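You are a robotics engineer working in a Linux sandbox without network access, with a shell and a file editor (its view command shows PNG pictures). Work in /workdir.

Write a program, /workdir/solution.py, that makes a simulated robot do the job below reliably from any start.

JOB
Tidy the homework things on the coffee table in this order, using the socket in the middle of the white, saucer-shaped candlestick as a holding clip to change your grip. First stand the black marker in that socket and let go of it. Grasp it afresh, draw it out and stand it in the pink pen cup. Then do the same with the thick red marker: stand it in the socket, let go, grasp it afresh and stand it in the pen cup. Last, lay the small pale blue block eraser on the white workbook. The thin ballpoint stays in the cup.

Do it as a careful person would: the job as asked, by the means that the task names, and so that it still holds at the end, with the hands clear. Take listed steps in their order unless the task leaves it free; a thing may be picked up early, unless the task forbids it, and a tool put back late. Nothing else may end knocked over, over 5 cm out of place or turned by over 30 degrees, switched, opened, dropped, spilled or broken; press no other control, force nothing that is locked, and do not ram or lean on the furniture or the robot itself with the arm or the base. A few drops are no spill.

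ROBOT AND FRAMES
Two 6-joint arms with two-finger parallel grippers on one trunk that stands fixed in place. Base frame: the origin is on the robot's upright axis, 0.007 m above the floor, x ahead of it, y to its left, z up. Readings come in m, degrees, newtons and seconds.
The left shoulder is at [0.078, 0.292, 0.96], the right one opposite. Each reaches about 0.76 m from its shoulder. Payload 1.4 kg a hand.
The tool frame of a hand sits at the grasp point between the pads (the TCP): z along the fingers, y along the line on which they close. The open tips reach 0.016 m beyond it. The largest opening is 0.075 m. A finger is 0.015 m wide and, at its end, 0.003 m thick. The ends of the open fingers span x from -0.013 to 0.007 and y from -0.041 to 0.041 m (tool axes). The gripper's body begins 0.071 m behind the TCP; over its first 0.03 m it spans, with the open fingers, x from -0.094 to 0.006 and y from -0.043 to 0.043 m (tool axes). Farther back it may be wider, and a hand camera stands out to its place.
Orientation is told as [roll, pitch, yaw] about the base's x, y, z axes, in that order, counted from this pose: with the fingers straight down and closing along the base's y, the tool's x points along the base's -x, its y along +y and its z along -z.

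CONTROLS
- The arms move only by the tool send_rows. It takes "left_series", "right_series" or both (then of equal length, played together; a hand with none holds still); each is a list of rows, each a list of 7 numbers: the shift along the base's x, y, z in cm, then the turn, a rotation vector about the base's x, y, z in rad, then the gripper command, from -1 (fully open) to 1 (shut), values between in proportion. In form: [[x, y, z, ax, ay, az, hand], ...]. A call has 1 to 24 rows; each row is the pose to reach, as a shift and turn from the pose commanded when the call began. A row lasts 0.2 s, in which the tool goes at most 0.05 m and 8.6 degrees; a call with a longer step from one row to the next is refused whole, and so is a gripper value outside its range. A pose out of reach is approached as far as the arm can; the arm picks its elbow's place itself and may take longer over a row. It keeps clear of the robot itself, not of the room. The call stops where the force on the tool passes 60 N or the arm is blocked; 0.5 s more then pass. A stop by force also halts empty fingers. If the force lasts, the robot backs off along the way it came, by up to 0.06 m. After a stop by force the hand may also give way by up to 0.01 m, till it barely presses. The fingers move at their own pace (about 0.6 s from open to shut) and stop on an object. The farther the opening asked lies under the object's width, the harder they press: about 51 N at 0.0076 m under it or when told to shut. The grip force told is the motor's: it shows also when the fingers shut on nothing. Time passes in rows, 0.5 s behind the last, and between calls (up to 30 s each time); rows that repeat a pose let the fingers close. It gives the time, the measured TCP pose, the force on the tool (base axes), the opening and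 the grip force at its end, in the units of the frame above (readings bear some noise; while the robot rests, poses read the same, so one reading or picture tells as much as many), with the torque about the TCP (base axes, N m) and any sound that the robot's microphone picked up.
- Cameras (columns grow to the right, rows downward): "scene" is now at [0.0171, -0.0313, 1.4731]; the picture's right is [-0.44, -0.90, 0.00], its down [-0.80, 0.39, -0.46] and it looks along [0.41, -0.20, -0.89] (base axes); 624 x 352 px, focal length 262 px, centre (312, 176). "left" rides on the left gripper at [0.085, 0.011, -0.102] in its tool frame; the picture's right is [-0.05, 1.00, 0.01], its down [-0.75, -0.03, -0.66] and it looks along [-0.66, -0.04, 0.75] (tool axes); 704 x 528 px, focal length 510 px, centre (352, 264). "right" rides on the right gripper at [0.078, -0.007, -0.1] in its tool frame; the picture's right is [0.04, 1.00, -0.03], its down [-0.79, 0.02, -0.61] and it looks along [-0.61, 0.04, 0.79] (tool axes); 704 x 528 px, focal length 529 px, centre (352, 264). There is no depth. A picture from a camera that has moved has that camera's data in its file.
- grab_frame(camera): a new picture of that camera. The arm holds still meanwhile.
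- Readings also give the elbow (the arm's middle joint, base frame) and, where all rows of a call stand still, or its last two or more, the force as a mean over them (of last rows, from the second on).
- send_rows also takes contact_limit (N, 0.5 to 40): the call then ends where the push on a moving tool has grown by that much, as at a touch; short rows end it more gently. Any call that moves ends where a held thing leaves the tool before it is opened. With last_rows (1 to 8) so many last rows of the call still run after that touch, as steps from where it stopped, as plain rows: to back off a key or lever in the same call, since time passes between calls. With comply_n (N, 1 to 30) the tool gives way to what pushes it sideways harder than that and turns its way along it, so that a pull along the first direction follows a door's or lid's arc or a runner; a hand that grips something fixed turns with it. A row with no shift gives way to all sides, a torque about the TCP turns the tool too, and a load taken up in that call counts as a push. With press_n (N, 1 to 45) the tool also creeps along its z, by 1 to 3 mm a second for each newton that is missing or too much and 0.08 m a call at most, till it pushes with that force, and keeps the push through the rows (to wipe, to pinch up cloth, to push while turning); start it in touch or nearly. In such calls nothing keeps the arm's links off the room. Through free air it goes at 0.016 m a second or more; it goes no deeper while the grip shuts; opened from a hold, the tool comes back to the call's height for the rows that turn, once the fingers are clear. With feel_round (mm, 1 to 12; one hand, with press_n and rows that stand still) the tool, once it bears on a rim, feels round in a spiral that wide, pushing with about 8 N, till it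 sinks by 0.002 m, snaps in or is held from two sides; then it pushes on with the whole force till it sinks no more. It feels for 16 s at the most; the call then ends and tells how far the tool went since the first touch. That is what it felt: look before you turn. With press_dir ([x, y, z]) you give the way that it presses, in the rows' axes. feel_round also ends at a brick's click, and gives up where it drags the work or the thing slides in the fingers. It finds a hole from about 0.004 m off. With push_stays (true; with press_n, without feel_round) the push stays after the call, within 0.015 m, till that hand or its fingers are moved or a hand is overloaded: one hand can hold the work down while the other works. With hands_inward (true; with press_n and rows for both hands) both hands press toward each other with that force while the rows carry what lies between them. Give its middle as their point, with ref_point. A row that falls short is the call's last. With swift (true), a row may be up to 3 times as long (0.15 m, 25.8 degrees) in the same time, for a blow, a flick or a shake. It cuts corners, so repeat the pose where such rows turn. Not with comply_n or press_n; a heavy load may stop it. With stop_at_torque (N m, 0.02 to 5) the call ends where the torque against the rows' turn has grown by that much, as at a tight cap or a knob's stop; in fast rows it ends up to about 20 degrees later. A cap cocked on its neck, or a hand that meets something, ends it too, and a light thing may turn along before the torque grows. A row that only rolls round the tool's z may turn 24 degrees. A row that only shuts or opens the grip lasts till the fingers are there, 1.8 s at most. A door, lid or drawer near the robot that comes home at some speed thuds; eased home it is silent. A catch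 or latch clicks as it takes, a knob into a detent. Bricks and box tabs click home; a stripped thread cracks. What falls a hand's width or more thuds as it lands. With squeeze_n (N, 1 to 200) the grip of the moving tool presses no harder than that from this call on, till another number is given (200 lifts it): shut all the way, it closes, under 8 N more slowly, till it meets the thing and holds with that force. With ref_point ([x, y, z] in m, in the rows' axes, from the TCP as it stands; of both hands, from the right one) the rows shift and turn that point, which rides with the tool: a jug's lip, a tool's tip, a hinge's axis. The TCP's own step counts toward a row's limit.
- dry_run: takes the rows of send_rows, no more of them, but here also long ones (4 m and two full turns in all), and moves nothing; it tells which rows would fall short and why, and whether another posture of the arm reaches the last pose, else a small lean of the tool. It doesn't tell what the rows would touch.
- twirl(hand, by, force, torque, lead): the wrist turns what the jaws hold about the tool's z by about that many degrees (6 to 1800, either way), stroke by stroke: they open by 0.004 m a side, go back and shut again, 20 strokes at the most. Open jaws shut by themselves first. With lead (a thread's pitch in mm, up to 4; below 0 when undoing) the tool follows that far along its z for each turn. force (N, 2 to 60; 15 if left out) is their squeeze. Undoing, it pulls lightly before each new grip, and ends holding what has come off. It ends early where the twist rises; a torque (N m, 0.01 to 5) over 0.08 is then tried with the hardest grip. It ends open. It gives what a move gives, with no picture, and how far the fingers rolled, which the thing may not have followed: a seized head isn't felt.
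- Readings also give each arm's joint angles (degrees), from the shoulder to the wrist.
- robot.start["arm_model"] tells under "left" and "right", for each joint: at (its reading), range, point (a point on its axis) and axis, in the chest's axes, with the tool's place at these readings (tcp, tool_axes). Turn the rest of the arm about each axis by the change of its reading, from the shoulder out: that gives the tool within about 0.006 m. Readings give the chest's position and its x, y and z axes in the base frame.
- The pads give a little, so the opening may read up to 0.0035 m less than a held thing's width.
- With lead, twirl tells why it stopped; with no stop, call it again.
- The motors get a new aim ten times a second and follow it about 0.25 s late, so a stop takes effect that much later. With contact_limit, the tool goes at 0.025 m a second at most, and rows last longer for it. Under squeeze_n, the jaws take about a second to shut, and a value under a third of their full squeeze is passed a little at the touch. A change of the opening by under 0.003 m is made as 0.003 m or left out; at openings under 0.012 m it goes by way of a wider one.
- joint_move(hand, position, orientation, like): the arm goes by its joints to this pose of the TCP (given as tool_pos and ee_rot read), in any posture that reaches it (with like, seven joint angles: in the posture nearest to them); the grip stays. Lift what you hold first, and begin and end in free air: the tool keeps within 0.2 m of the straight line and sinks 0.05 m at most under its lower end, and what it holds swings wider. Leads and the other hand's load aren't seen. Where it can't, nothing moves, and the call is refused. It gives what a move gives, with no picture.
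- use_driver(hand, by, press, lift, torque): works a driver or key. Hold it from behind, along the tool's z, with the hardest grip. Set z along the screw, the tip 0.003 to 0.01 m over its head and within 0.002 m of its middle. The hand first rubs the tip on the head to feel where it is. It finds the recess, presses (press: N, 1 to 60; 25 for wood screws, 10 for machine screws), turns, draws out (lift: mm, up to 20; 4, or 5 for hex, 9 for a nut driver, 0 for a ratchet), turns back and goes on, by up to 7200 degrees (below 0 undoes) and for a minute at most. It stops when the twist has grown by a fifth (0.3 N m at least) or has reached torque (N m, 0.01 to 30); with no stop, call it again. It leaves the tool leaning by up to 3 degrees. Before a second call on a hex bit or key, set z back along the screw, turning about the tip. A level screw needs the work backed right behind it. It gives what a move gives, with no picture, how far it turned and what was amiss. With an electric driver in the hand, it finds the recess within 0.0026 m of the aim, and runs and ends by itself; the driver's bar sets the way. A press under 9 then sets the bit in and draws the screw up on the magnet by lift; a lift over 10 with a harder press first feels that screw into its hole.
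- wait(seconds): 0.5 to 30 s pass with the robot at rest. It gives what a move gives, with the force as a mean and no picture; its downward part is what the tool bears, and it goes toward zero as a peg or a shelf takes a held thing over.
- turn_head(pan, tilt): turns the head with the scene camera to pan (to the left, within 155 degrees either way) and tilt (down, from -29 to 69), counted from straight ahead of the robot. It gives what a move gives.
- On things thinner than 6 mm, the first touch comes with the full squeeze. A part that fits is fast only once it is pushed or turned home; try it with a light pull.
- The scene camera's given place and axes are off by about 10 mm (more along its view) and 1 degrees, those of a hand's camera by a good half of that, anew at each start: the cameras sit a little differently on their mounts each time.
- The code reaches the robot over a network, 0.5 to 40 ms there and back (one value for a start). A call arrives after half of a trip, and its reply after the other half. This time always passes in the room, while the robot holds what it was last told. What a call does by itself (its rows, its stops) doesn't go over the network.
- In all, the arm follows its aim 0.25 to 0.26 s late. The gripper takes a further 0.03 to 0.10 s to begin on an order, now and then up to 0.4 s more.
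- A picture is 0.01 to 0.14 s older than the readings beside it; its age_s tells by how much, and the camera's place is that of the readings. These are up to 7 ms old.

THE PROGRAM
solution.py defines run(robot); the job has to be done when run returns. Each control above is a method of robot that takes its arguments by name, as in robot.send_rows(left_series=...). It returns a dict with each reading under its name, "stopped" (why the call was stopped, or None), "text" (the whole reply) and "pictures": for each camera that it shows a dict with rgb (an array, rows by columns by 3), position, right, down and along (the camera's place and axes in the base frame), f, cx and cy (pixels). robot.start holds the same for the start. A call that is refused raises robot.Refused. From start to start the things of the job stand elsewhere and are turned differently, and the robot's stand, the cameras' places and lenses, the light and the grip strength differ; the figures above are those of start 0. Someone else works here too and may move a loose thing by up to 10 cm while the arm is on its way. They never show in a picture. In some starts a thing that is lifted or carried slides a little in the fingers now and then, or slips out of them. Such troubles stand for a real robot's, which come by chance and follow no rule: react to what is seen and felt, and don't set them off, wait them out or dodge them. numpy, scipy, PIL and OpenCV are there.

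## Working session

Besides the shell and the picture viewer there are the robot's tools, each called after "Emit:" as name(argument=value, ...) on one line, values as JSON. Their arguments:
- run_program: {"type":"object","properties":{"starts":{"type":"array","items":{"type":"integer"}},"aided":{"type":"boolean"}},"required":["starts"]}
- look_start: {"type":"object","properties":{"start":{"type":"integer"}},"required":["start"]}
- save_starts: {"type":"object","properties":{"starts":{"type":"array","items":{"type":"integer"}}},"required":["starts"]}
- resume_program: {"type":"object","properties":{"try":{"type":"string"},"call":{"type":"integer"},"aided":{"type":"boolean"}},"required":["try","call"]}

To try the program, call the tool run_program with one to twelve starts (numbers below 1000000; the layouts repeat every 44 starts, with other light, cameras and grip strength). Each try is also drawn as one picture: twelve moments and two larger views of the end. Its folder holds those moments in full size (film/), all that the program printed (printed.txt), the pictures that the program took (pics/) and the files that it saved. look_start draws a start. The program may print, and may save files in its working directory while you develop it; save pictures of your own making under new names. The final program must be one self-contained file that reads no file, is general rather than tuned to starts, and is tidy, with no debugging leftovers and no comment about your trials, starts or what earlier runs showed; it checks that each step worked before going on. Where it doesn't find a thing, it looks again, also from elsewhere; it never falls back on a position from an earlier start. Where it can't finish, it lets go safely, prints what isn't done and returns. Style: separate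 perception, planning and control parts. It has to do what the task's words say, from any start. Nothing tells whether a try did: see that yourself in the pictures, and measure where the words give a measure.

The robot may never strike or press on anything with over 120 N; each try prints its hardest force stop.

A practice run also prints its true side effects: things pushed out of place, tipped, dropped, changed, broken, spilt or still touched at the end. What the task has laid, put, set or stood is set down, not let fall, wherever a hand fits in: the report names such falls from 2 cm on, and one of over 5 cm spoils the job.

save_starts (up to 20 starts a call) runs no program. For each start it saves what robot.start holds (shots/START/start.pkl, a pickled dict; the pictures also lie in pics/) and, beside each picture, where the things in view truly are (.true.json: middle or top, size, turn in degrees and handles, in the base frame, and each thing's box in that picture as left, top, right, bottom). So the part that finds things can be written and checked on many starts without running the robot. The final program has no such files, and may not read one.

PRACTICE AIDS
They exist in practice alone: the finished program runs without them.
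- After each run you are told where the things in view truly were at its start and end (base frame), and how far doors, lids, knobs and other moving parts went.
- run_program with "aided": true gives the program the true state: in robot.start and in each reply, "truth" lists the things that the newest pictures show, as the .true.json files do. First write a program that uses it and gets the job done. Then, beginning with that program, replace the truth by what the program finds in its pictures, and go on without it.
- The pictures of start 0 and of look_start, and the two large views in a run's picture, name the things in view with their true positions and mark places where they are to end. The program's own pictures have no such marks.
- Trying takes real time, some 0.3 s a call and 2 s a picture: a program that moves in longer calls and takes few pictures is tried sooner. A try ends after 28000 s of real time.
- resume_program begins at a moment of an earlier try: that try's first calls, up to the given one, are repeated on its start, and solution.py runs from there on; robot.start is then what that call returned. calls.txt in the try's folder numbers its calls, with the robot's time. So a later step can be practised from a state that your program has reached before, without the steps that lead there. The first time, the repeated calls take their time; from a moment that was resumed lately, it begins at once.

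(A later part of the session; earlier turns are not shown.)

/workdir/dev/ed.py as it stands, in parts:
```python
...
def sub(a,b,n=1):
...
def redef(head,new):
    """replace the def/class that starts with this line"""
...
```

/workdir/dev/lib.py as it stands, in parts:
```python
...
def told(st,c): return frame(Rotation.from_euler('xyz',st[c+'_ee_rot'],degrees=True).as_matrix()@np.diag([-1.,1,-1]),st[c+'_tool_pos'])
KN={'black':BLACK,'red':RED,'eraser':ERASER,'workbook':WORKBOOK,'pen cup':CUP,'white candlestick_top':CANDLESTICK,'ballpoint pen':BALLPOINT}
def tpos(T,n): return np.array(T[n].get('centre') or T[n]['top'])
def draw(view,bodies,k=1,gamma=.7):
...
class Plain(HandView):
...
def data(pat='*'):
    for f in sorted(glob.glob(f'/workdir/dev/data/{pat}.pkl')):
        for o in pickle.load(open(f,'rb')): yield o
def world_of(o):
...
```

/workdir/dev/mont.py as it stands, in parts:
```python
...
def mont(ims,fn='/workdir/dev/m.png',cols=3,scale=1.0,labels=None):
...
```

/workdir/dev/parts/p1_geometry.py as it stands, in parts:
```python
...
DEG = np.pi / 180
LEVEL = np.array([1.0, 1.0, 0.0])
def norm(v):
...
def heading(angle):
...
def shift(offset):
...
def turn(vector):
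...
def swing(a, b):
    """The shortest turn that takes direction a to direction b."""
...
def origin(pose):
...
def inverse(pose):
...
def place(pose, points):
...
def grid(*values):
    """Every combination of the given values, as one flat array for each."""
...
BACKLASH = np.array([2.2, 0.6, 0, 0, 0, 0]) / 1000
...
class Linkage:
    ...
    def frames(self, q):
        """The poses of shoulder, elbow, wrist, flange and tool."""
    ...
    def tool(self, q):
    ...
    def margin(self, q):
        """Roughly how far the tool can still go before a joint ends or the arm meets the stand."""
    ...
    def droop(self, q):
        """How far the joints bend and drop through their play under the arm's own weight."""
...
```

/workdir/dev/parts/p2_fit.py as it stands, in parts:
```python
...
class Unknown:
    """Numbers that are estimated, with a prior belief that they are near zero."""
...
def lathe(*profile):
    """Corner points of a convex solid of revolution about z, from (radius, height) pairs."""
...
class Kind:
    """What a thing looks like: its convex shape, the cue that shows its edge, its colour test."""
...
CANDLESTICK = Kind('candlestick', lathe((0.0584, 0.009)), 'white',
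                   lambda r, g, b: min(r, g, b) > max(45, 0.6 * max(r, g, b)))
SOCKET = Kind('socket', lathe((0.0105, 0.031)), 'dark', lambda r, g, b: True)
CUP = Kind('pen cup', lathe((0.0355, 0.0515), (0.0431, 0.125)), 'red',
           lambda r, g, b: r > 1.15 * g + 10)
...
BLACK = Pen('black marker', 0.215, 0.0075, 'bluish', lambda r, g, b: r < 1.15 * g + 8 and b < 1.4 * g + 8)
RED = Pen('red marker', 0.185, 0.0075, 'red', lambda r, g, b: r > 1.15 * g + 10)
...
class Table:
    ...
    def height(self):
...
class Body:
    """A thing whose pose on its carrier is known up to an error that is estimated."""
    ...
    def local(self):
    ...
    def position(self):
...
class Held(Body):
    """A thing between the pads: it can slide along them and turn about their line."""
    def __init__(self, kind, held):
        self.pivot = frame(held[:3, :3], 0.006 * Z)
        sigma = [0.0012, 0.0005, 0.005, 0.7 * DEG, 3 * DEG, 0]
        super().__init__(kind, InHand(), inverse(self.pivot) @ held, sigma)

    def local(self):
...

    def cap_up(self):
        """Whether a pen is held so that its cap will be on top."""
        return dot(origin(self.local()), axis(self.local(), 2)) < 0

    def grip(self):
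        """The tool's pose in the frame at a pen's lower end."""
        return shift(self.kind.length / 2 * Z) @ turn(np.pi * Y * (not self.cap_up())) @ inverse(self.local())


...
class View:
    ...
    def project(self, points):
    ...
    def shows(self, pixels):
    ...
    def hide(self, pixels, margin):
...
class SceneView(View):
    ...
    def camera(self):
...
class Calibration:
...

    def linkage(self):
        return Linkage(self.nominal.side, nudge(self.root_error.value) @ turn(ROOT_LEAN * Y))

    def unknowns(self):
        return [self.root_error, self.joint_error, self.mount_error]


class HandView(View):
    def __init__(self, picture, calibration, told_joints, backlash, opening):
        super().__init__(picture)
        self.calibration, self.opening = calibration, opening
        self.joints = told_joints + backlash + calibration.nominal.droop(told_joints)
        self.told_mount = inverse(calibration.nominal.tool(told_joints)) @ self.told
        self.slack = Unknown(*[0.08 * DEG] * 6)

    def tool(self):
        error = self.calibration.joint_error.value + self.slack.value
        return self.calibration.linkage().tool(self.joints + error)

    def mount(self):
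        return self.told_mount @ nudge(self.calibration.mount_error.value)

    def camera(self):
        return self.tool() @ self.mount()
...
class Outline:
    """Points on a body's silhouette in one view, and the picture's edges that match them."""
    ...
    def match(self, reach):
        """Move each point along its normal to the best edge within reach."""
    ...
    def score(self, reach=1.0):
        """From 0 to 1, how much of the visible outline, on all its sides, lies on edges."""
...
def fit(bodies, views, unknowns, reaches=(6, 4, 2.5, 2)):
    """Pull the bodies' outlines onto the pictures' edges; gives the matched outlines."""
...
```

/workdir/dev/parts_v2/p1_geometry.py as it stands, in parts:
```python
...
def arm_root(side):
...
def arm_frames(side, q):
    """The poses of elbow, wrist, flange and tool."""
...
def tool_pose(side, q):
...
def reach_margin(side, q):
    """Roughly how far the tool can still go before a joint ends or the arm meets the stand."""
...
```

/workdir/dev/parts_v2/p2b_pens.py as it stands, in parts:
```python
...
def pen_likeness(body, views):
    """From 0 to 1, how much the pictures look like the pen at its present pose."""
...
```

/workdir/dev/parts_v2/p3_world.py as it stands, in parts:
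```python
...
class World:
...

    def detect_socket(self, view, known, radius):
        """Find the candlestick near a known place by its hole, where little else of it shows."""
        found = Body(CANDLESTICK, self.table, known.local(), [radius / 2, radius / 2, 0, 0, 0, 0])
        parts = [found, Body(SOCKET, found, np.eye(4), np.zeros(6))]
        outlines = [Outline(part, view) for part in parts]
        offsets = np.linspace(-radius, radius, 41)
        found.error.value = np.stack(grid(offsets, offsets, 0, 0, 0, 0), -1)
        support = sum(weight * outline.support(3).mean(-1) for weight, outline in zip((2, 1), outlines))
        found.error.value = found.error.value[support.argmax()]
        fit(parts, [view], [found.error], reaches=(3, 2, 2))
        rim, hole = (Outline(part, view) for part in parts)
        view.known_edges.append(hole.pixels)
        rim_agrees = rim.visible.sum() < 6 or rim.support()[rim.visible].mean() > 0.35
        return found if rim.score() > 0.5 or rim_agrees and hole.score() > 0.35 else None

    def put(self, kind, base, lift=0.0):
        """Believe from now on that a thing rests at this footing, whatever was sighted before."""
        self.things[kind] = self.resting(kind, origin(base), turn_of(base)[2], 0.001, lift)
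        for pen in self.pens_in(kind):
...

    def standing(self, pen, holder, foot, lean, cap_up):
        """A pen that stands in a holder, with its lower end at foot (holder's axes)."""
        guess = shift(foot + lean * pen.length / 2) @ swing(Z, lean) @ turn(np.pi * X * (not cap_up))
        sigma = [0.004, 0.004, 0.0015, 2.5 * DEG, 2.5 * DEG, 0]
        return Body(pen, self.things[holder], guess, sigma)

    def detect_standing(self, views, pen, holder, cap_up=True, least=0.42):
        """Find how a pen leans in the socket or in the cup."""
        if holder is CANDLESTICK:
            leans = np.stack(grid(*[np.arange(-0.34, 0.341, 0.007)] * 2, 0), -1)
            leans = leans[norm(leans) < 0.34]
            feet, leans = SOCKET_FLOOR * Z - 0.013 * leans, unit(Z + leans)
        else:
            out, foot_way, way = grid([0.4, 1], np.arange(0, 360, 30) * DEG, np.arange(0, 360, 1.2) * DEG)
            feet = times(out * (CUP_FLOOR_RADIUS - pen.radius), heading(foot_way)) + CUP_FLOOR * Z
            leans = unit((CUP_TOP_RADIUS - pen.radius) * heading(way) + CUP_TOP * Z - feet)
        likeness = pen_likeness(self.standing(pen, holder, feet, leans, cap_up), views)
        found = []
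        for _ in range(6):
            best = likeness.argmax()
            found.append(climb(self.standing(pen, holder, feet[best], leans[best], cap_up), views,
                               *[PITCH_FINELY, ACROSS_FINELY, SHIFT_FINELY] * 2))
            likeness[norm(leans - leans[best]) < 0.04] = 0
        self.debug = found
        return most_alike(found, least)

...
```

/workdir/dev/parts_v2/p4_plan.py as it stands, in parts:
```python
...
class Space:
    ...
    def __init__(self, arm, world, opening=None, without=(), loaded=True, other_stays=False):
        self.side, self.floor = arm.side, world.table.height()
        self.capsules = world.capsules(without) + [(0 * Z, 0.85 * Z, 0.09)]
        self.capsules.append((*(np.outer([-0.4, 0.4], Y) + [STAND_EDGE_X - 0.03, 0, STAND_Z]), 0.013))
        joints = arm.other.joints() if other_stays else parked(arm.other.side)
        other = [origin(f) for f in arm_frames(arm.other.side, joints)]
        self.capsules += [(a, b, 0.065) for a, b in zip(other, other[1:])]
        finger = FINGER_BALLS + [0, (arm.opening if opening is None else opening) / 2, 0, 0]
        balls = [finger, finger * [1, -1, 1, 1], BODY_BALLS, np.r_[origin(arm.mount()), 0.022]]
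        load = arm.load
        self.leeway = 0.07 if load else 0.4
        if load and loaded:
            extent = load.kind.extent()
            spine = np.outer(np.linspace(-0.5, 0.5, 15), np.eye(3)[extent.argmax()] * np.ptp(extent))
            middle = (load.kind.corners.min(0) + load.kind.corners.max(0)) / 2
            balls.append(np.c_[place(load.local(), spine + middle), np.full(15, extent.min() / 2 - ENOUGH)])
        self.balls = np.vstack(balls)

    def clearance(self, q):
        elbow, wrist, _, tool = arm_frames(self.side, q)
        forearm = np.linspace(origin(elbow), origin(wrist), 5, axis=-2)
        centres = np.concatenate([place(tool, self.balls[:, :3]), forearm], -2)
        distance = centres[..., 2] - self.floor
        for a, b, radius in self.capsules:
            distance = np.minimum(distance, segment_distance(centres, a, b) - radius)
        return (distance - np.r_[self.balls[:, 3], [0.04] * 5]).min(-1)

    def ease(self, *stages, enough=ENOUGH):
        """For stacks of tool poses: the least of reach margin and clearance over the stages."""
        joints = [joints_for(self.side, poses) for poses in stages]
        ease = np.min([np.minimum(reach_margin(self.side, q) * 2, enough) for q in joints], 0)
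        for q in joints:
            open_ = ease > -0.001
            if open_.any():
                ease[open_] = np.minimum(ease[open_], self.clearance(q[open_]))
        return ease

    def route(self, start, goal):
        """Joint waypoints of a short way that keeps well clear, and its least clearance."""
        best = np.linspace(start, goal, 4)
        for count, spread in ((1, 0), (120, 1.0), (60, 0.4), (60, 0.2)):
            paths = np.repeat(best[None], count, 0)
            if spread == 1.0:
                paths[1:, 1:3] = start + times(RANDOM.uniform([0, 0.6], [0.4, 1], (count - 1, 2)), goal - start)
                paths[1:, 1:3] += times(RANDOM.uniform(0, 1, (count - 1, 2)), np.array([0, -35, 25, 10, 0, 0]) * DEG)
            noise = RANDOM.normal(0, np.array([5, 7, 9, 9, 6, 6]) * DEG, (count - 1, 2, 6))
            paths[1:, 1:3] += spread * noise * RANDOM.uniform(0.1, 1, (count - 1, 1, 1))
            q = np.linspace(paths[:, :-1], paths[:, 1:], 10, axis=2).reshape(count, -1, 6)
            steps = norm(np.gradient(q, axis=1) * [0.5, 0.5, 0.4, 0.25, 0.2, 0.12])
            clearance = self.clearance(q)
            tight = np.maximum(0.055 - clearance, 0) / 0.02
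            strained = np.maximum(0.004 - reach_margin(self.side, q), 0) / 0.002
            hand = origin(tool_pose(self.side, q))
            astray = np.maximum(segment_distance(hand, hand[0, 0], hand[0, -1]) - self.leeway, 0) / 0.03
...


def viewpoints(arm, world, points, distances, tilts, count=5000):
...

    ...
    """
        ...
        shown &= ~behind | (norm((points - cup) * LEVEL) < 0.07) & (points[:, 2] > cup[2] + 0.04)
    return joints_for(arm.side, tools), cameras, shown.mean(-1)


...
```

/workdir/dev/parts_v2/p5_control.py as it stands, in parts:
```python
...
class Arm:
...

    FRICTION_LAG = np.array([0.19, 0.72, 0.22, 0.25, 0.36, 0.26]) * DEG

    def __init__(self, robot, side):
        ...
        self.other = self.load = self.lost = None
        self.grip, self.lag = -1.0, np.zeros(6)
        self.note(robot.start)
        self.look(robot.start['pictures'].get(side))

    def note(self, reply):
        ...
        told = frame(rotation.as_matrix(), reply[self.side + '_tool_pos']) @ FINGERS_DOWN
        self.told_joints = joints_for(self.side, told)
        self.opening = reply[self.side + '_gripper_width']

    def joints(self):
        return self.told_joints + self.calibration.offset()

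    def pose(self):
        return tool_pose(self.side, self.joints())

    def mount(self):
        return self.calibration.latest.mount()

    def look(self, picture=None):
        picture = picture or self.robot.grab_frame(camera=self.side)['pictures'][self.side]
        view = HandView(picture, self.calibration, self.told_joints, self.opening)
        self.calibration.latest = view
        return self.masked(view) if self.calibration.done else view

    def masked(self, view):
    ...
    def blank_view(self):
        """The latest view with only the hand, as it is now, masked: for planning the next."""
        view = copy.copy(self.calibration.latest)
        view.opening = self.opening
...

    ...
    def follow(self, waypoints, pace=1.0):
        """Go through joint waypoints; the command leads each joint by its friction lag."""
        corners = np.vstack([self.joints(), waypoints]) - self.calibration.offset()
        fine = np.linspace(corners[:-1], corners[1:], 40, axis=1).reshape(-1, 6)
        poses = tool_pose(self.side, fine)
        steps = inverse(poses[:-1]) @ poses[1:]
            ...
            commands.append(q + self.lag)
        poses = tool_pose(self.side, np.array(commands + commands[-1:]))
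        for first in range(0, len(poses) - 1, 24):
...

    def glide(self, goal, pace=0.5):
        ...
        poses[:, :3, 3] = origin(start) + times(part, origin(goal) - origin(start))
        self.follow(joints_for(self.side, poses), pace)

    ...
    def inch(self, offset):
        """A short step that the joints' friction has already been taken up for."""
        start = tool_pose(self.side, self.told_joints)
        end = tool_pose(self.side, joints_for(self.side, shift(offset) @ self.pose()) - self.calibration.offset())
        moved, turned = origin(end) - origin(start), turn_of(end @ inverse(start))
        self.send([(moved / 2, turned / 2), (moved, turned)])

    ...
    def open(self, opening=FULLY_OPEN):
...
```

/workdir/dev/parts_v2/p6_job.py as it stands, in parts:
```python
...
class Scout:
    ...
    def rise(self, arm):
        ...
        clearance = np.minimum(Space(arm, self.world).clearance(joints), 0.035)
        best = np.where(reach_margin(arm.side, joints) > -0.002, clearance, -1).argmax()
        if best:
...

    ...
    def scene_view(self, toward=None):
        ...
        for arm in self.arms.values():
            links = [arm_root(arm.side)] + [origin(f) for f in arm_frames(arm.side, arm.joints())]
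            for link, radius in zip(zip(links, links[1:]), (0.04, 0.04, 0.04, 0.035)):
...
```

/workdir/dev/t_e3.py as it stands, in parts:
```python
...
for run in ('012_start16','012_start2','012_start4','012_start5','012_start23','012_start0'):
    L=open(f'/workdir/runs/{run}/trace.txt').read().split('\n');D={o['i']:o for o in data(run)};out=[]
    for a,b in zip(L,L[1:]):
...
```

```bash
cd /workdir/dev && cat > e2.py <<'EOF'
from ed import *
sub("Unknown(*[0.08 * DEG] * 6)","Unknown(*[0.06 * DEG] * 6)")
sub("self.side, self.floor = arm.side, world.table.height()","self.linkage, self.floor = arm.linkage(), world.table.height()")
sub("other = [origin(f) for f in arm_frames(arm.other.side, joints)]","other = [origin(f) for f in arm.other.linkage().frames(joints)[1:]]")
sub("elbow, wrist, _, tool = arm_frames(self.side, q)","_, elbow, wrist, _, tool = self.linkage.frames(q)")
sub("joints = [joints_for(self.side, poses) for poses in stages]","joints = [self.linkage.joints(poses) for poses in stages]")
sub("reach_margin(self.side, q)","self.linkage.margin(q)",2)
sub("hand = origin(tool_pose(self.side, q))","hand = origin(self.linkage.tool(q))")
for f in ('parts/p4_plan.py','parts/p6_job.py'):
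    s=open(f).read().replace("joints_for(arm.side, ","arm.joints_for(").replace("reach_margin(arm.side, ","arm.linkage().margin(");open(f,'w').write(s)
sub("links = [arm_root(arm.side)] + [origin(f) for f in arm_frames(arm.side, arm.joints())]","links = [origin(f) for f in arm.linkage().frames(arm.joints())]")
sub("arm_root(arm.side)","origin(arm.linkage().root)")
sub('''        self.grip, self.lag = -1.0, np.zeros(6)
''','''        self.grip = -1.0
        self.told_joints, self.backlash, self.lag = np.zeros((3, 6))
''')
sub('''        self.told_joints = joints_for(self.side, told)
''','''        before, self.told_joints = self.told_joints, self.calibration.nominal.joints(told)
        self.backlash = np.clip(self.backlash + before - self.told_joints, -BACKLASH, BACKLASH)
''')
sub('''    def joints(self):
        return self.told_joints + self.calibration.offset()

    def pose(self):
        return tool_pose(self.side, self.joints())

    def mount(self):
        return self.calibration.latest.mount()
''','''    def linkage(self):
        return self.calibration.linkage()

    def offset(self, told):
        """How far the joints truly are from these readings, apart from their backlash."""
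        calibration = self.calibration
        return calibration.joint_error.value + self.view.slack.value + calibration.nominal.droop(told)

    def readings_for(self, joints):
        return joints - self.offset(joints - self.offset(joints))

    def joints(self):
        return self.told_joints + self.offset(self.told_joints) + self.backlash

    def joints_for(self, poses):
        return self.linkage().joints(poses)

    def pose(self):
        return self.linkage().tool(self.joints())

    def mount(self):
        return self.view.mount()
''')
sub('''        view = HandView(picture, self.calibration, self.told_joints, self.opening)
        self.calibration.latest = view
        return self.masked(view) if self.calibration.done else view
''','''        self.view = HandView(picture, self.calibration, self.told_joints, self.backlash, self.opening)
        return self.masked(self.view) if self.calibration.done else self.view
''')
sub("view = copy.copy(self.calibration.latest)","view = copy.copy(self.view)")
sub("FRICTION_LAG = np.array([0.19, 0.72, 0.22, 0.25, 0.36, 0.26]) * DEG","FRICTION_LAG = np.array([0.19, 0.72, 0.22, 0.25, 0.36, 0.26]) * DEG + BACKLASH")
sub("corners = np.vstack([self.joints(), waypoints]) - self.calibration.offset()","corners = self.readings_for(np.vstack([self.joints(), waypoints]))")
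sub("poses = tool_pose(self.side, fine)","poses = self.calibration.nominal.tool(fine)")
sub("poses = tool_pose(self.side, np.array(commands + commands[-1:]))","poses = self.calibration.nominal.tool(np.array(commands + commands[-1:]))")
sub("self.follow(joints_for(self.side, poses), pace)","self.follow(self.joints_for(poses), pace)")
sub('''        start = tool_pose(self.side, self.told_joints)
        end = tool_pose(self.side, joints_for(self.side, shift(offset) @ self.pose()) - self.calibration.offset())
''','''        joints = np.array([self.joints(), self.joints_for(shift(offset) @ self.pose())])
        start, end = self.calibration.nominal.tool(self.readings_for(joints))
''')
EOF
python3 e2.py; grep -n "joints_for(self.side\|tool_pose\|arm_frames\|reach_margin\|arm_root\|latest" parts/*.py; cat t_stand.py t_sock.py truth.py mont.py ins.py
```

```text
parts/p5_control.py:66:        """The latest view with only the hand, as it is now, masked: for planning the next."""
parts/p5_control.py:119:        if joints_for(self.side, goal)[1] < self.joints()[1] + 0.7 * DEG:
from lib import *
ims=[];lab=[];D={(o['run'],o['i']):o for o in data()}
for run,a,b,k,h in [('011_start4',62,64,BALLPOINT,CUP),('011_start4',62,64,BLACK,CUP),('011_start4',62,64,RED,CUP),('011_start4',66,68,BLACK,CANDLESTICK),('011_start4',66,68,RED,CANDLESTICK),('011_start16',59,61,BALLPOINT,CUP),('011_start16',59,61,BLACK,CUP),('011_start16',63,65,BLACK,CANDLESTICK),('011_start16',6,8,BLACK,CANDLESTICK)]:
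    V=[Plain(D[run,i]) for i in (a,b)];W=world_of(D[run,b]);t0=time.time();f=W.detect_standing(V,k,h,least=0)
    print(run,a,k.name,[round(c.score,2) for c in W.debug].__repr__().replace('np.float64',''),*[np.r_[pen_edges(f,v)] for v in V],'%.1fs'%(time.time()-t0))
    if k is RED: continue
    for v in V:
        u=np.clip(v.project(f.position()[None])[0].astype(int),130,1000);ims.append(draw(v,[f])[u[1]-130:u[1]+130,u[0]-130:u[0]+130]);lab.append(f'{run[9:]} {a} {k.name}')
ims.append(cv2.resize(D['011_start16',67]['rgb'],(260,195)));lab.append('67')
mont(ims,cols=6,labels=lab)
from replay import *
ims=[]
for r,stop in (('010_start4',41),('010_start16',40)):
    G,J,F,V=replay(r,stop=stop)
    H={};exec(open('../solution.py').read(),H);G['Outline'].support=H['Outline'].support
    import types,inspect
    G['SOCKET']=G['Kind']('socket',G['lathe']((0.0105, 0.031)),'dark',None)
    f=types.FunctionType(H['World'].detect_socket.__code__,G);v=V[stop];t=__import__('time').time();b=f(J.world,v);print(b and b.error.value*1000,__import__('time').time()-t)
    h=G['Body'](G['SOCKET'],b,np.eye(4),np.zeros(6));print(G['Outline'](h,v).score(),G['Outline'](b,v).score())
    im=draw(G,v,[b,h,J.arms['left'].load],k=4,gamma=1.2);u=(v.project(b.position()[None])[0]*4).astype(int);ims.append(im[u[1]-400:u[1]+400,u[0]-250:u[0]+250])
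mont(ims,cols=2,scale=.7)
import json,os,pickle,numpy as np
def parse(L,T=None):
    T={} if T is None else T
    for t in L:
        n=t['name']
        if n=='marker': n='black' if t['size'][2]>0.2 else 'red'
        if 'top' in t: n+='_top'
        T[n]=t
    return T
def truth(s):
    T={}
    for c in ('scene','left','right'):
        parse(json.load(open(f'/workdir/shots/{s}/pics/000_{c}.true.json'))['things'],T)
    return T
def start(s): return pickle.load(open(f'/workdir/shots/{s}/start.pkl','rb'))
import numpy as np,cv2,sys
def mont(ims,fn='/workdir/dev/m.png',cols=3,scale=1.0,labels=None):
    ims=[cv2.resize(np.ascontiguousarray(i),None,fx=scale,fy=scale,interpolation=cv2.INTER_AREA if scale<1 else cv2.INTER_CUBIC) for i in ims]
    h=max(i.shape[0] for i in ims);w=max(i.shape[1] for i in ims)
    W=np.zeros((h*((len(ims)+cols-1)//cols),w*min(cols,len(ims)),3),np.uint8)
    for k,i in enumerate(ims):
        if i.ndim==2:i=np.dstack([i]*3)
        W[h*(k//cols):h*(k//cols)+i.shape[0],w*(k%cols):w*(k%cols)+i.shape[1]]=i
        cv2.putText(W,str(labels[k] if labels else k),(w*(k%cols)+3,h*(k//cols)+14),0,.5,(255,255,0),1)
    cv2.imwrite(fn,W[...,::-1])
if __name__=='__main__':
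    mont([cv2.imread(f)[...,::-1] for f in sys.argv[3:]],cols=int(sys.argv[1]),scale=float(sys.argv[2]),labels=[f.split('/')[-1][:-4] for f in sys.argv[3:]])
from replay import *
if __name__=='__main__':
  ims=[];lab=[];last={}
  def on_view(G,J,F,v):
    W=J.world
    if not hasattr(W,'_p'):
        W._p=1;f=W.detect_socket
        def g(view,known,r): x=f(view,known,r);last['s']=(view,x or known,bool(x));return x
        W.detect_socket=g
    for s in W.sightings: s.view.cache.clear()
    if 's' not in last or last['s'][0] is not v: return
    a=J.arms[v.calibration.side];c=last['s'][1];Se=c.position()
    m=[G['Body'](G['SOCKET'],c,np.eye(4),[0]*6)];im=draw(G,v,m+[a.load,c],k=4,gamma=1.1);u=(v.project(Se[None]+[0,0,.03])[0]*4).astype(int);ims.append(im[max(0,u[1]-220):u[1]+130,u[0]-130:u[0]+130]);lab.append(f'{F.d[-7:]} {F.i} {last["s"][2]}')
  for r in sys.argv[1:]:
    r,_,stop=r.partition(':');G,J,F,V=replay(r,on_view,int(stop or 1e9));del G,J,F,V
  mont(ims,cols=4 if len(ims)<9 else 7,labels=lab,scale=1 if len(ims)<9 else .85)
```

```bash
cd /workdir/dev && sed -i 's/if joints_for(self.side, goal)\[1\]/if self.joints_for(goal)[1]/' parts/p5_control.py && cat > t_hole.py <<'EOF'
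from lib import *
ims=[];lab=[];seen={}
for o in data('01*'):
    if not o['load'] or 'marker' not in o['load'][0]: continue
    W=world_of(o);c=W.things[CANDLESTICK];P=o['tool']@o['load'][1]
    if norm((P[:3,3]-c.position())*LEVEL)>.04: continue
    key=(o['run'],o['prior'][1]);seen[key]=seen.get(key,0)+1
    if seen[key]!=2: continue
    v=Plain(o);u=v.project(c.position()[None]+[0,0,.03])[0].astype(int)
    ims.append(v.rgb[max(0,u[1]-110):u[1]+90,u[0]-100:u[0]+100]);lab.append(f"{o['run'][2:].replace('start','')} {o['i']}")
mont(ims,cols=6,labels=lab,scale=1.3)
EOF
python3 t_hole.py
```

```text
(no output)
```

View /workdir/dev/m.png

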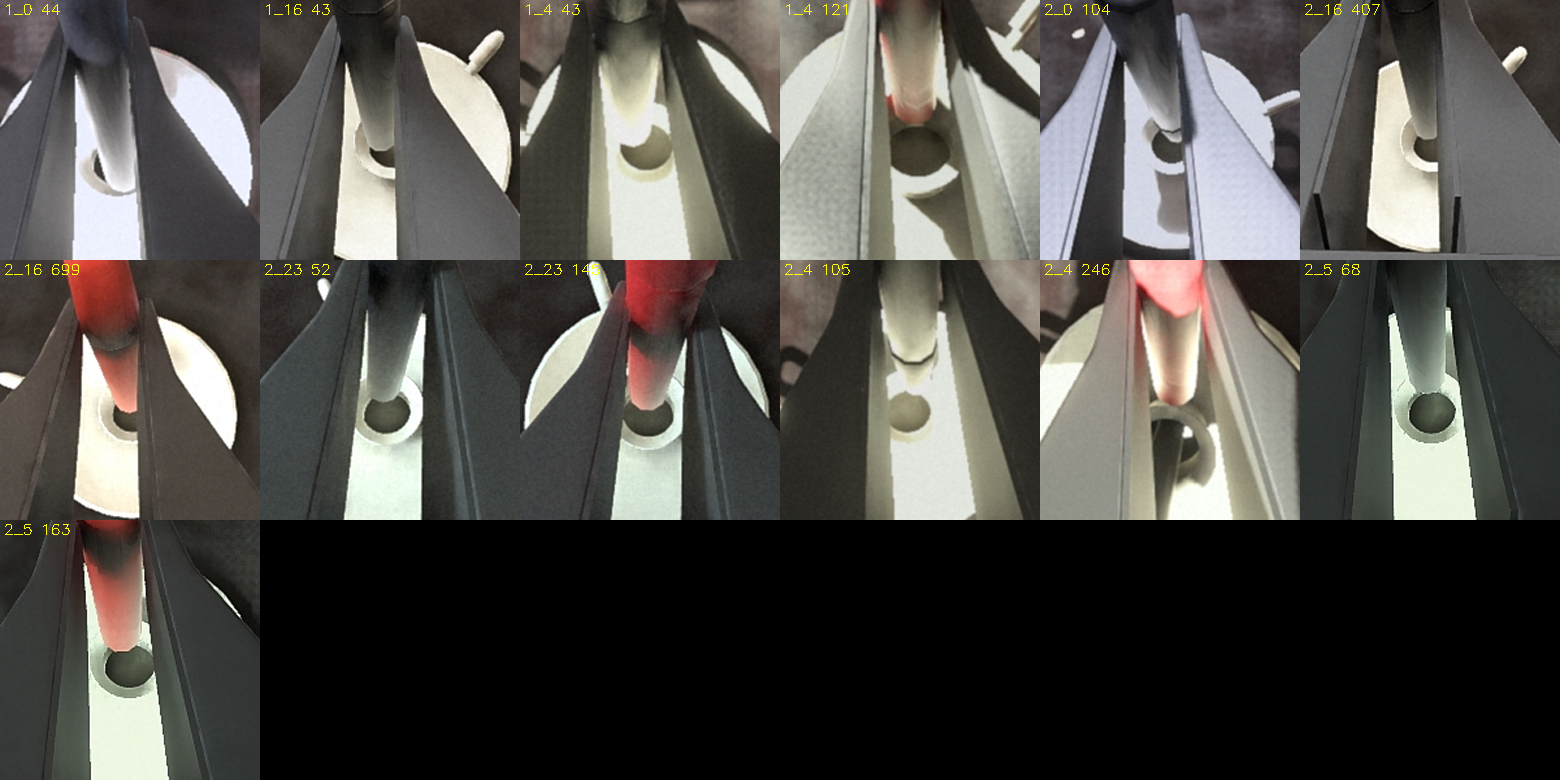

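```bash
cd /workdir/dev && cat > e3.py <<'EOF'
from ed import *
sub("SOCKET = Kind('socket', lathe((0.0105, 0.031)), 'dark', lambda r, g, b: True)","SOCKET = Kind('socket', place(shift(0.033 * Z) @ turn(-0.19 * Y), lathe((0.011, 0))), 'dark', None)")
redef('    def detect_socket(','''
    def detect_socket(self, view, known, radius):
        """Find the candlestick near a known place by its hole, where little else of it shows."""
        x, y, _ = origin(view.camera()) - known.position()
        facing = shift(origin(known.local())) @ turn(np.arctan2(y, x) * Z)
        found = Body(CANDLESTICK, self.table, facing, [radius / 2, radius / 2, 0, 0, 0, 0])
        parts = [found, Body(SOCKET, found, np.eye(4), np.zeros(6))]
        outlines = [Outline(part, view) for part in parts]
        offsets = np.linspace(-radius, radius, 41)
        found.error.value = np.stack(grid(offsets, offsets, 0, 0, 0, 0), -1)
        support = sum(outline.support(3).mean(-1) for outline in outlines)
        found.error.value = found.error.value[(support - 4 * norm(found.error.value)).argmax()]
        fit(parts, [view], [found.error], reaches=(3, 2, 2))
        rim, hole = (Outline(part, view) for part in parts)
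        view.known_edges.append(hole.pixels)
        self.debug = parts, rim, hole
        return found if max(rim.score(), hole.score()) > 0.5 else None
''')
EOF
python3 e3.py; cat > t_hole.py <<'EOF'
from lib import *
ims=[];lab=[];seen={}
for o in data('01*'):
    if not o['load'] or 'marker' not in o['load'][0]: continue
    W=world_of(o);c=W.things[CANDLESTICK];P=o['tool']@o['load'][1]
    if norm((P[:3,3]-c.position())*LEVEL)>.04: continue
    key=(o['run'],o['prior'][1]);seen[key]=seen.get(key,0)+1
    if seen[key]>3: continue
    v=Plain(o);u=v.project(c.position()[None]+[0,0,.03])[0].astype(int);k=BLACK if o['load'][0][0]=='b' else RED
    v.hide(Outline(Held(k,o['prior'][0]),v).pixels,3)
    F=[]
    for a in range(8):
        W.detect_socket(v,Body(CANDLESTICK,W.table,shift((.025+.008*a)*heading(a*2.4))@c.local(),[0]*6),.016);F.append([W.debug[1].score(),W.debug[2].score()])
    W.detect_socket(v,c,.016);parts,rim,hole=W.debug
    print(key,o['i'],'rim %.2f vis %.2f hole %.2f vis %.2f'%(rim.score(),rim.visible.mean(),hole.score(),hole.visible.mean()),parts[0].error.value[:2]*1e3,'false',np.max(F,0)*100)
    ims.append(draw(v,parts,k=2,gamma=1)[2*max(0,u[1]-70):2*(u[1]+50),2*(u[0]-55):2*(u[0]+55)]);lab.append(f"{o['run'][2:].replace('start','')} {o['i']}")
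mont(ims,cols=8,labels=lab,scale=1)
EOF
python3 t_hole.py
```

```text
('011_start0', 37) 41 rim 0.00 vis 0.01 hole 0.72 vis 0.89 [ 5.6 -6. ] false [ 3.3 67. ]
('011_start0', 37) 44 rim 0.58 vis 0.39 hole 0.39 vis 0.22 [ 4.9 -6.3] false [60.7 36.5]
('011_start0', 37) 47 rim 0.61 vis 0.48 hole 0.00 vis 0.12 [ 3.2 -5.7] false [60.9 20.5]
('011_start16', 36) 40 rim 0.67 vis 0.32 hole 0.50 vis 0.24 [0.5 1.1] false [ 5.2 13.4]
('011_start16', 36) 43 rim 0.68 vis 0.34 hole 0.52 vis 0.18 [-1.5  0.2] false [68.4 36.5]
('011_start16', 36) 46 rim 0.64 vis 0.40 hole 0.51 vis 0.40 [0.1 0. ] false [ 6.6 17.6]
('011_start4', 36) 40 rim 0.51 vis 0.20 hole 0.48 vis 0.37 [-0.4 -2.1] false [36.3 61. ]
('011_start4', 36) 43 rim 0.55 vis 0.35 hole 0.37 vis 0.17 [-0.1 -2.1] false [45.4 46.1]
('011_start4', 36) 46 rim 0.56 vis 0.39 hole 0.50 vis 0.25 [ 1.3 -2.6] false [55.9 45.1]
('011_start4', 114) 118 rim 0.48 vis 0.27 hole 0.62 vis 0.41 [-1.2  1.3] false [63.5 53.4]
('011_start4', 114) 121 rim 0.47 vis 0.41 hole 0.48 vis 0.52 [0.7 2. ] false [27.9 30.8]
('011_start4', 114) 124 rim 0.41 vis 0.38 hole 0.50 vis 0.51 [1.7 2.3] false [15.1 44.5]
('012_start0', 98) 101 rim 0.68 vis 0.35 hole 0.59 vis 0.26 [-1.3 -0.1] false [68.  56.6]
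('012_start0', 98) 104 rim 0.64 vis 0.31 hole 0.54 vis 0.46 [-1.8 -0. ] false [64.7 53.8]
('012_start0', 98) 107 rim 0.71 vis 0.42 hole 0.59 vis 0.38 [-2.3  0.5] false [70.7 57.7]
('012_start16', 400) 404 rim 0.00 vis 0.12 hole 0.58 vis 0.38 [-3.   2.1] false [ 3.1 42.1]
('012_start16', 400) 407 rim 0.00 vis 0.12 hole 0.32 vis 0.24 [-3.   1.1] false [ 4.2 38.9]
('012_start16', 400) 410 rim 0.00 vis 0.11 hole 0.66 vis 0.31 [-1.  1.] false [ 3.1 36.9]
('012_start16', 693) 696 rim 0.69 vis 0.28 hole 0.57 vis 0.43 [ 1.6 -0.9] false [69.7 40.7]
('012_start16', 693) 699 rim 0.73 vis 0.34 hole 0.49 vis 0.23 [ 2.6 -0.6] false [72.9 39.8]
('012_start16', 693) 702 rim 0.73 vis 0.37 hole 0.00 vis 0.15 [ 2.5 -0.1] false [67.8 36.2]
('012_start23', 45) 49 rim 0.00 vis 0.10 hole 0.57 vis 0.49 [ 0.5 -1.9] false [6.  1.7]
('012_start23', 45) 52 rim 0.00 vis 0.10 hole 0.67 vis 0.66 [ 2.1 -2.5] false [5.2 7.7]
('012_start23', 45) 55 rim 0.64 vis 0.17 hole 0.34 vis 0.37 [ 1.7 -1.8] false [ 5.5 18.5]
('012_start23', 138) 142 rim 0.68 vis 0.26 hole 0.71 vis 0.44 [ 3.7 -0.7] false [ 6.3 18.3]
('012_start23', 138) 145 rim 0.66 vis 0.40 hole 0.74 vis 0.45 [ 3.7 -0.5] false [ 4.1 16.8]
('012_start23', 138) 148 rim 0.66 vis 0.47 hole 0.74 vis 0.50 [ 3.9 -0.5] false [ 3.8 20.2]
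('012_start4', 95) 99 rim 0.00 vis 0.10 hole 0.63 vis 0.74 [ 3.2 -2.6] false [ 2.2 65.2]
('012_start4', 95) 105 rim 0.00 vis 0.10 hole 0.56 vis 0.63 [ 3.1 -2.4] false [ 2.4 57. ]
('012_start4', 95) 108 rim 0.00 vis 0.09 hole 0.63 vis 0.84 [ 4.1 -2.6] false [ 1.9 53.2]
('012_start4', 239) 243 rim 0.00 vis 0.09 hole 0.26 vis 0.79 [ 9.  -1.4] false [ 5.5 50.7]
('012_start4', 239) 246 rim 0.29 vis 0.30 hole 0.09 vis 0.32 [ 1.1 -4. ] false [29.5 24.4]
('012_start4', 239) 249 rim 0.01 vis 0.26 hole 0.35 vis 0.84 [12.7  1. ] false [ 8.6 30.2]
('012_start5', 60) 64 rim 0.00 vis 0.10 hole 0.84 vis 1.00 [ 4.3 -0. ] false [ 3.3 63.8]
('012_start5', 60) 68 rim 0.00 vis 0.10 hole 0.84 vis 0.86 [ 4.  -0.2] false [ 3.4 12.4]
('012_start5', 60) 71 rim 0.00 vis 0.09 hole 0.81 vis 0.83 [ 3.3 -0.5] false [ 2.5 25.5]
('012_start5', 155) 159 rim 0.00 vis 0.09 hole 0.76 vis 1.00 [4.4 3.4] false [ 7.2 13.5]
('012_start5', 155) 163 rim 0.00 vis 0.09 hole 0.70 vis 0.64 [ 0.3 -0.9] false [ 2.  26.8]
('012_start5', 155) 166 rim 0.32 vis 0.24 hole 0.68 vis 0.42 [-0.2  0.1] false [ 3.5 30.1]
```

View /workdir/dev/m.png

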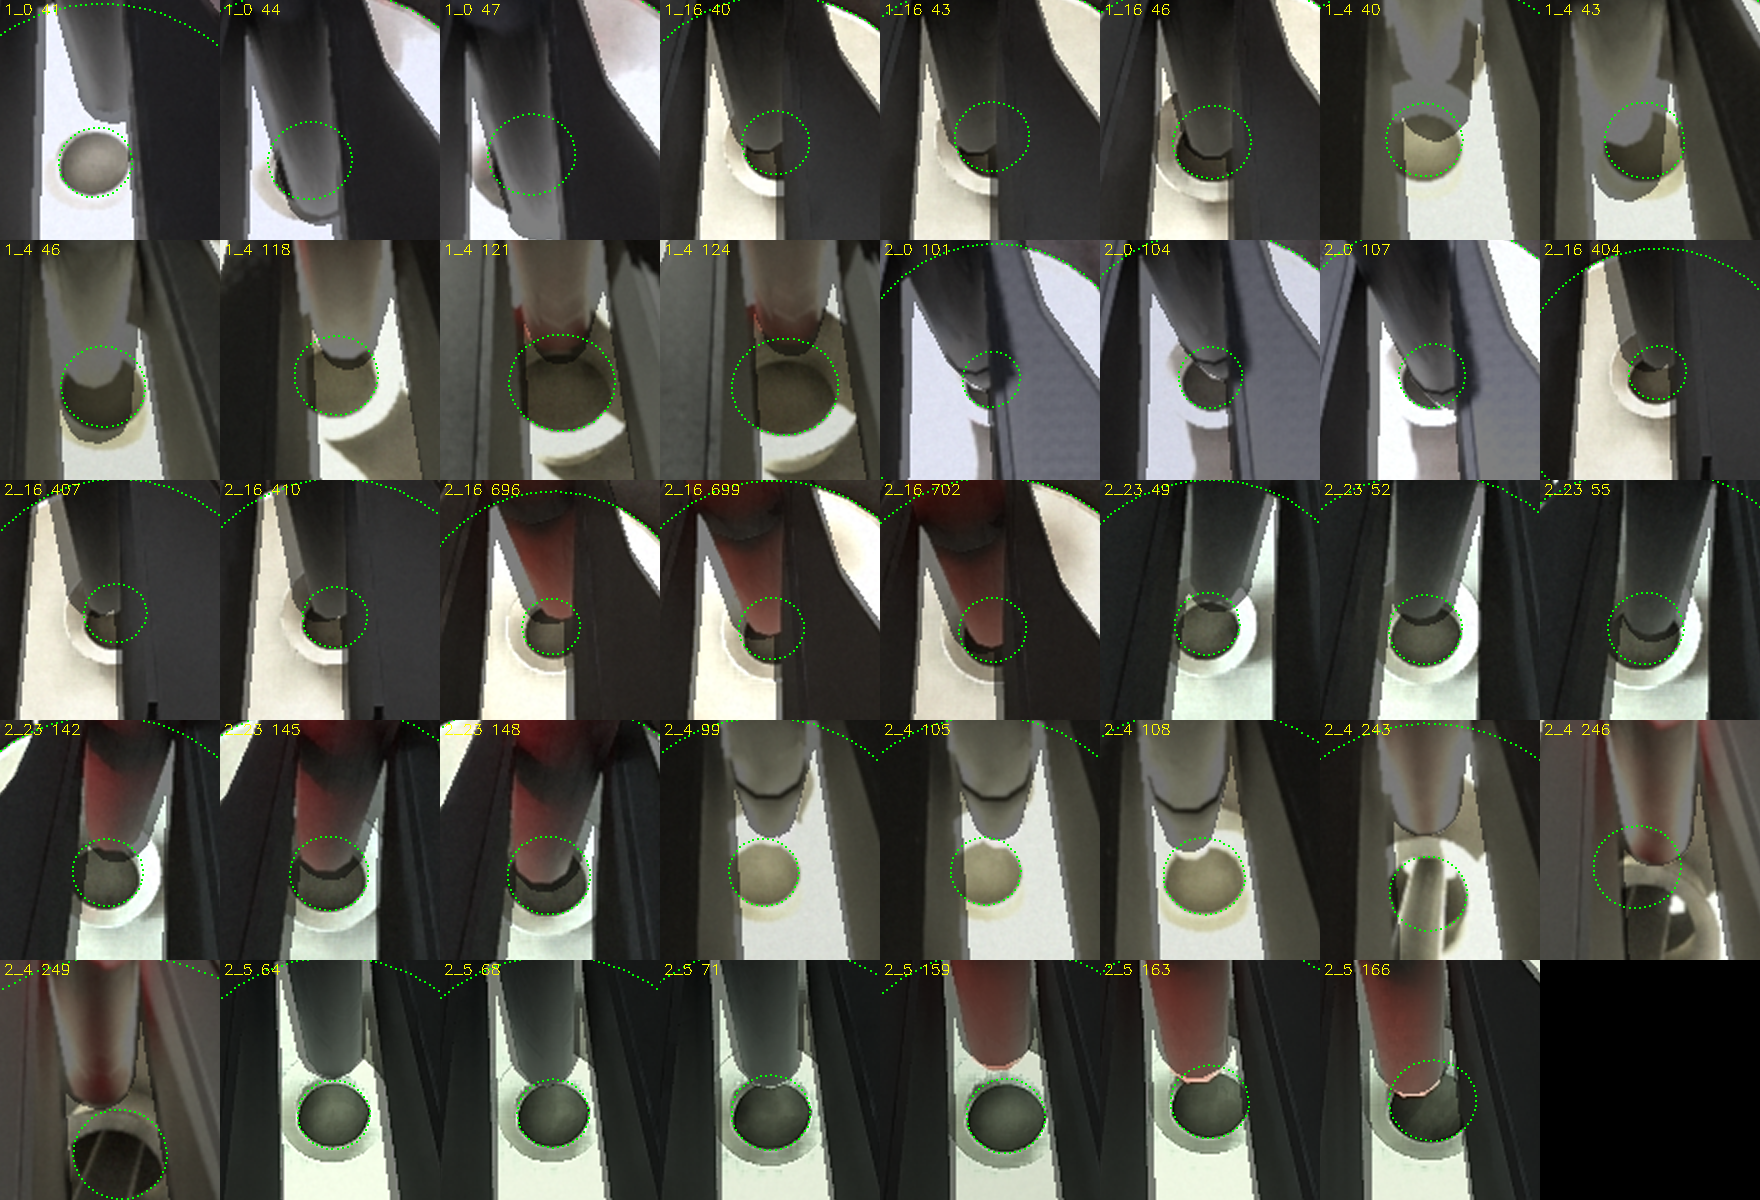

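```bash
cd /workdir/dev && cat > e4.py <<'EOF'
from ed import *
sub("sigma = [0.0012, 0.0005, 0.005, 0.7 * DEG, 3 * DEG, 0]","sigma = [0.0012, 0.0005, 0.0025, 0.7 * DEG, 1 * DEG, 0]")
redef("    def cap_up(self):","")
sub("return shift(self.kind.length / 2 * Z) @ turn(np.pi * Y * (not self.cap_up())) @ inverse(self.local())","return shift(self.kind.length / 2 * Z) @ inverse(self.local())")
sub("def standing(self, pen, holder, foot, lean, cap_up):","def standing(self, pen, holder, foot, lean):")
sub(" @ swing(Z, lean) @ turn(np.pi * X * (not cap_up))"," @ swing(Z, lean)")
sub("def detect_standing(self, views, pen, holder, cap_up=True, least=0.42):","def detect_standing(self, views, pen, holder, least=0.42):")
sub("feet, leans, cap_up), views)","feet, leans), views)")
sub("leans[best], cap_up), views,","leans[best]), views,")
EOF
python3 e4.py; cat > t_stand.py <<'EOF'
from lib import *
import re
def cases(pat):
  for f in sorted(glob.glob(f'data/{pat}.pkl')):
    run=f[5:-4];D={o['i']:o for o in data(run)};I=sorted(D);seen=set()
    for l in open(f'/workdir/runs/{run}/trace.txt'):
        m=re.match(r' *(\d+) +detect_standing\(.*(pen cup|candlestick)',l)
        if m and m[1] not in seen and int(m[1]) in D:
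            seen.add(m[1]);b=int(m[1]);yield run,D[I[I.index(b)-1]],D[b],CUP if m[2][0]=='p' else CANDLESTICK
def there(o,n,h):
    t=o['T'].get(n);return bool(t) and t.get('tilt',90)<50 and norm((tpos(o['T'],n)-tpos(o['T'],'pen cup' if h is CUP else 'white candlestick_top'))*LEVEL)<.045
if __name__=='__main__':
  ims=[];lab=[]
  for run,a,b,h in cases(sys.argv[1]):
    V=[Plain(a),Plain(b)];W=world_of(b);B=[];s=f'{run[9:]:3s}{b["i"]:4d} {h.name[:3]}'
    for n in ['ballpoint pen']*(h is CUP)+['black','red']:
        k=KN[n];f=W.detect_standing(V,k,h,least=0);t=there(b,n,h)
        s+=f' | {n[:3]} {"YES" if t else "no "} {f.score if f else 0:.2f}'
        if f: s+=' '+str(np.r_[[pen_likeness(f,[v]) for v in V]]*10)
        if f and (t or f.score>.42): B.append(f)
        if f and t: W.things[k]=f
    print(s,flush=True)
    if h is CUP and len(B)>1:
      for v in V:
        u=np.clip(v.project(W.things[h].position()[None]+.12*Z)[0].astype(int),140,1000);ims.append(draw(v,B)[u[1]-140:u[1]+140,u[0]-140:u[0]+140]);lab.append(s[:11])
  mont(ims[:30],cols=6,labels=lab)
EOF
export OMP_NUM_THREADS=1; time python3 t_stand.py '012*'
```

```text
0    44 pen | bal YES 0.71 [7.6 6.6] | bla no  0.40 [5.7 2.7] | red no  0.44 [5.5 3.5]
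0   130 can | bla no  0.41 [6.2 2.6] | red no  0.38 [3.7 4. ]
0   132 can | bla no  0.40 [5.2 3. ] | red no  0.46 [2.9 7.1]
0   134 can | bla no  0.40 [7.2 2.1] | red no  0.38 [3.1 4.4]
0   179 can | bla no  0.36 [1.9 6.2] | red no  0.34 [3.1 3.6]
0   181 can | bla no  0.37 [2.1 5.9] | red no  0.38 [5.3 2.6]
0   183 can | bla no  0.41 [6.5 2.5] | red no  0.39 [2.3 6.2]
0   212 can | bla no  0.41 [2.5 6.4] | red no  0.36 [3.3 4. ]
0   214 can | bla no  0.37 [6.5 1.9] | red no  0.37 [6.4 2. ]
0   216 can | bla no  0.35 [5.4 2.2] | red no  0.44 [2.8 6.6]
0   274 can | bla no  0.38 [6.7 2. ] | red no  0.46 [6.3 3.2]
0   280 can | bla no  0.34 [1.7 6.1] | red no  0.34 [3.4 3.4]
0   282 can | bla no  0.33 [5.5 1.9] | red no  0.33 [3.3 3.3]
0   284 can | bla no  0.34 [5.2 2.1] | red no  0.33 [3.  3.6]
0   288 pen | bal YES 0.60 [6.6 5.4] | bla no  0.40 [4.5 3.6] | red no  0.43 [4.8 3.9]
0   290 pen | bal YES 0.60 [5.9 6.1] | bla no  0.40 [3.3 4.8] | red no  0.44 [3.5 5.5]
16   45 pen | bal YES 0.74 [7.6 7.3] | bla no  0.31 [3.9 2.5] | red no  0.34 [2.9 4. ]
16  434 can | bla YES 0.65 [6.5 6.5] | red no  0.41 [3.2 5.2]
16  477 pen | bal YES 0.66 [7.4 5.9] | bla YES 0.45 [4.5 4.5] | red no  0.44 [7.9 2.3]
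16  726 can | bla no  0.49 [3.5 6.7] | red YES 0.68 [6.6 7.1]
16  750 pen | bal YES 0.77 [7.8 7.6] | bla YES 0.58 [5.8 5.8] | red no  0.53 [4.7 6. ]
16  784 pen | bal YES 0.54 [7.2 4. ] | bla YES 0.57 [5.8 5.6] | red no  0.40 [2.4 6.4]
16  786 pen | bal YES 0.45 [5.2 4. ] | bla YES 0.57 [5.3 6.1] | red no  0.31 [2.  4.6]
16  788 pen | bal YES 0.60 [7.3 4.9] | bla YES 0.59 [6.8 5.1] | red no  0.37 [4.3 3.1]
16  792 can | bla no  0.46 [2.8 7.1] | red no  0.38 [7.5 1.6]
16  794 can | bla no  0.41 [7.9 1.9] | red no  0.42 [7.9 2. ]
16  800 can | bla no  0.43 [2.6 6.7] | red no  0.41 [6.7 2.3]
16  802 can | bla no  0.42 [2.4 7. ] | red no  0.37 [1.8 6.9]
16  804 can | bla no  0.39 [1.9 7.4] | red no  0.41 [7.  2.2]
16  808 pen | bal YES 0.61 [7.5 5. ] | bla YES 0.61 [5.5 6.9] | red no  0.37 [3.8 3.6]
2    50 pen | bal YES 0.65 [6.5 6.6] | bla no  0.37 [4.3 3.1] | red no  0.33 [2.3 4.7]
23   29 pen | bal YES 0.79 [7.8 7.9] | bla no  0.39 [4.1 3.7] | red no  0.35 [3.2 3.9]
23   81 can | bla YES 0.56 [4.8 6.4] | red no  0.50 [5.7 4.4]
23  124 pen | bal YES 0.63 [5.5 7.1] | bla YES 0.68 [6.4 7.2] | red no  0.46 [5.8 3.6]
23  222 can | bla no  0.45 [3.2 6.1] | red YES 0.65 [5.9 7.2]
23  245 pen | bal YES 0.65 [7.5 5.6] | bla YES 0.56 [6.  5.2] | red no  0.43 [3.8 4.8]
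23  278 pen | bal YES 0.56 [4.5 7.1] | bla YES 0.67 [6.8 6.7] | red YES 0.60 [6.7 5.3]
4    47 pen | bal YES 0.79 [7.9 7.8] | bla no  0.34 [3.1 3.6] | red no  0.36 [3.9 3.3]
4   132 can | bla no  0.38 [6.  2.4] | red no  0.34 [3.2 3.6]
4   134 can | bla no  0.32 [2.3 4.3] | red no  0.36 [3.4 3.9]
4   136 can | bla no  0.39 [5.9 2.4] | red no  0.35 [3.  3.9]
4   142 can | bla no  0.34 [5.7 1.9] | red no  0.32 [3.1 3.2]
4   144 can | bla no  0.35 [2.7 4.4] | red no  0.33 [2.3 4.6]
4   146 can | bla no  0.37 [4.6 2.9] | red no  0.34 [3.8 3. ]
4   150 pen | bal YES 0.74 [7.4 7.5] | bla no  0.40 [3.8 4.1] | red no  0.39 [3.4 4.4]
4   152 pen | bal YES 0.67 [7.4 6.2] | bla no  0.45 [5.4 3.8] | red no  0.38 [3.4 4.2]
4   154 pen | bal YES 0.67 [6.2 7.2] | bla no  0.43 [4.1 4.5] | red no  0.39 [4.5 3.5]
4   310 can | bla no  0.45 [5.3 3.8] | red YES 0.43 [5.3 3.4]
4   316 can | bla no  0.42 [4.3 4. ] | red YES 0.53 [5.8 4.9]
4   359 pen | bal YES 0.61 [6.6 5.6] | bla no  0.40 [3.5 4.7] | red YES 0.50 [4.9 5.2]
5    45 pen | bal YES 0.79 [8.  7.8] | bla no  0.29 [3.  2.8] | red no  0.32 [3.1 3.4]
5    99 can | bla YES 0.58 [5.3 6.2] | red no  0.41 [3.7 4.6]
5   141 pen | bal YES 0.39 [6.7 2.1] | bla YES 0.51 [6.  4.4] | red no  0.32 [1.9 5.3]
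5   193 can | bla no  0.52 [5.7 4.7] | red YES 0.67 [6.5 6.8]
5   235 pen | bal YES 0.45 [3.6 5.6] | bla YES 0.50 [3.9 6.3] | red YES 0.50 [5.7 4.4]
real	1m36.888s
user	1m40.285s
sys	0m0.865s
```

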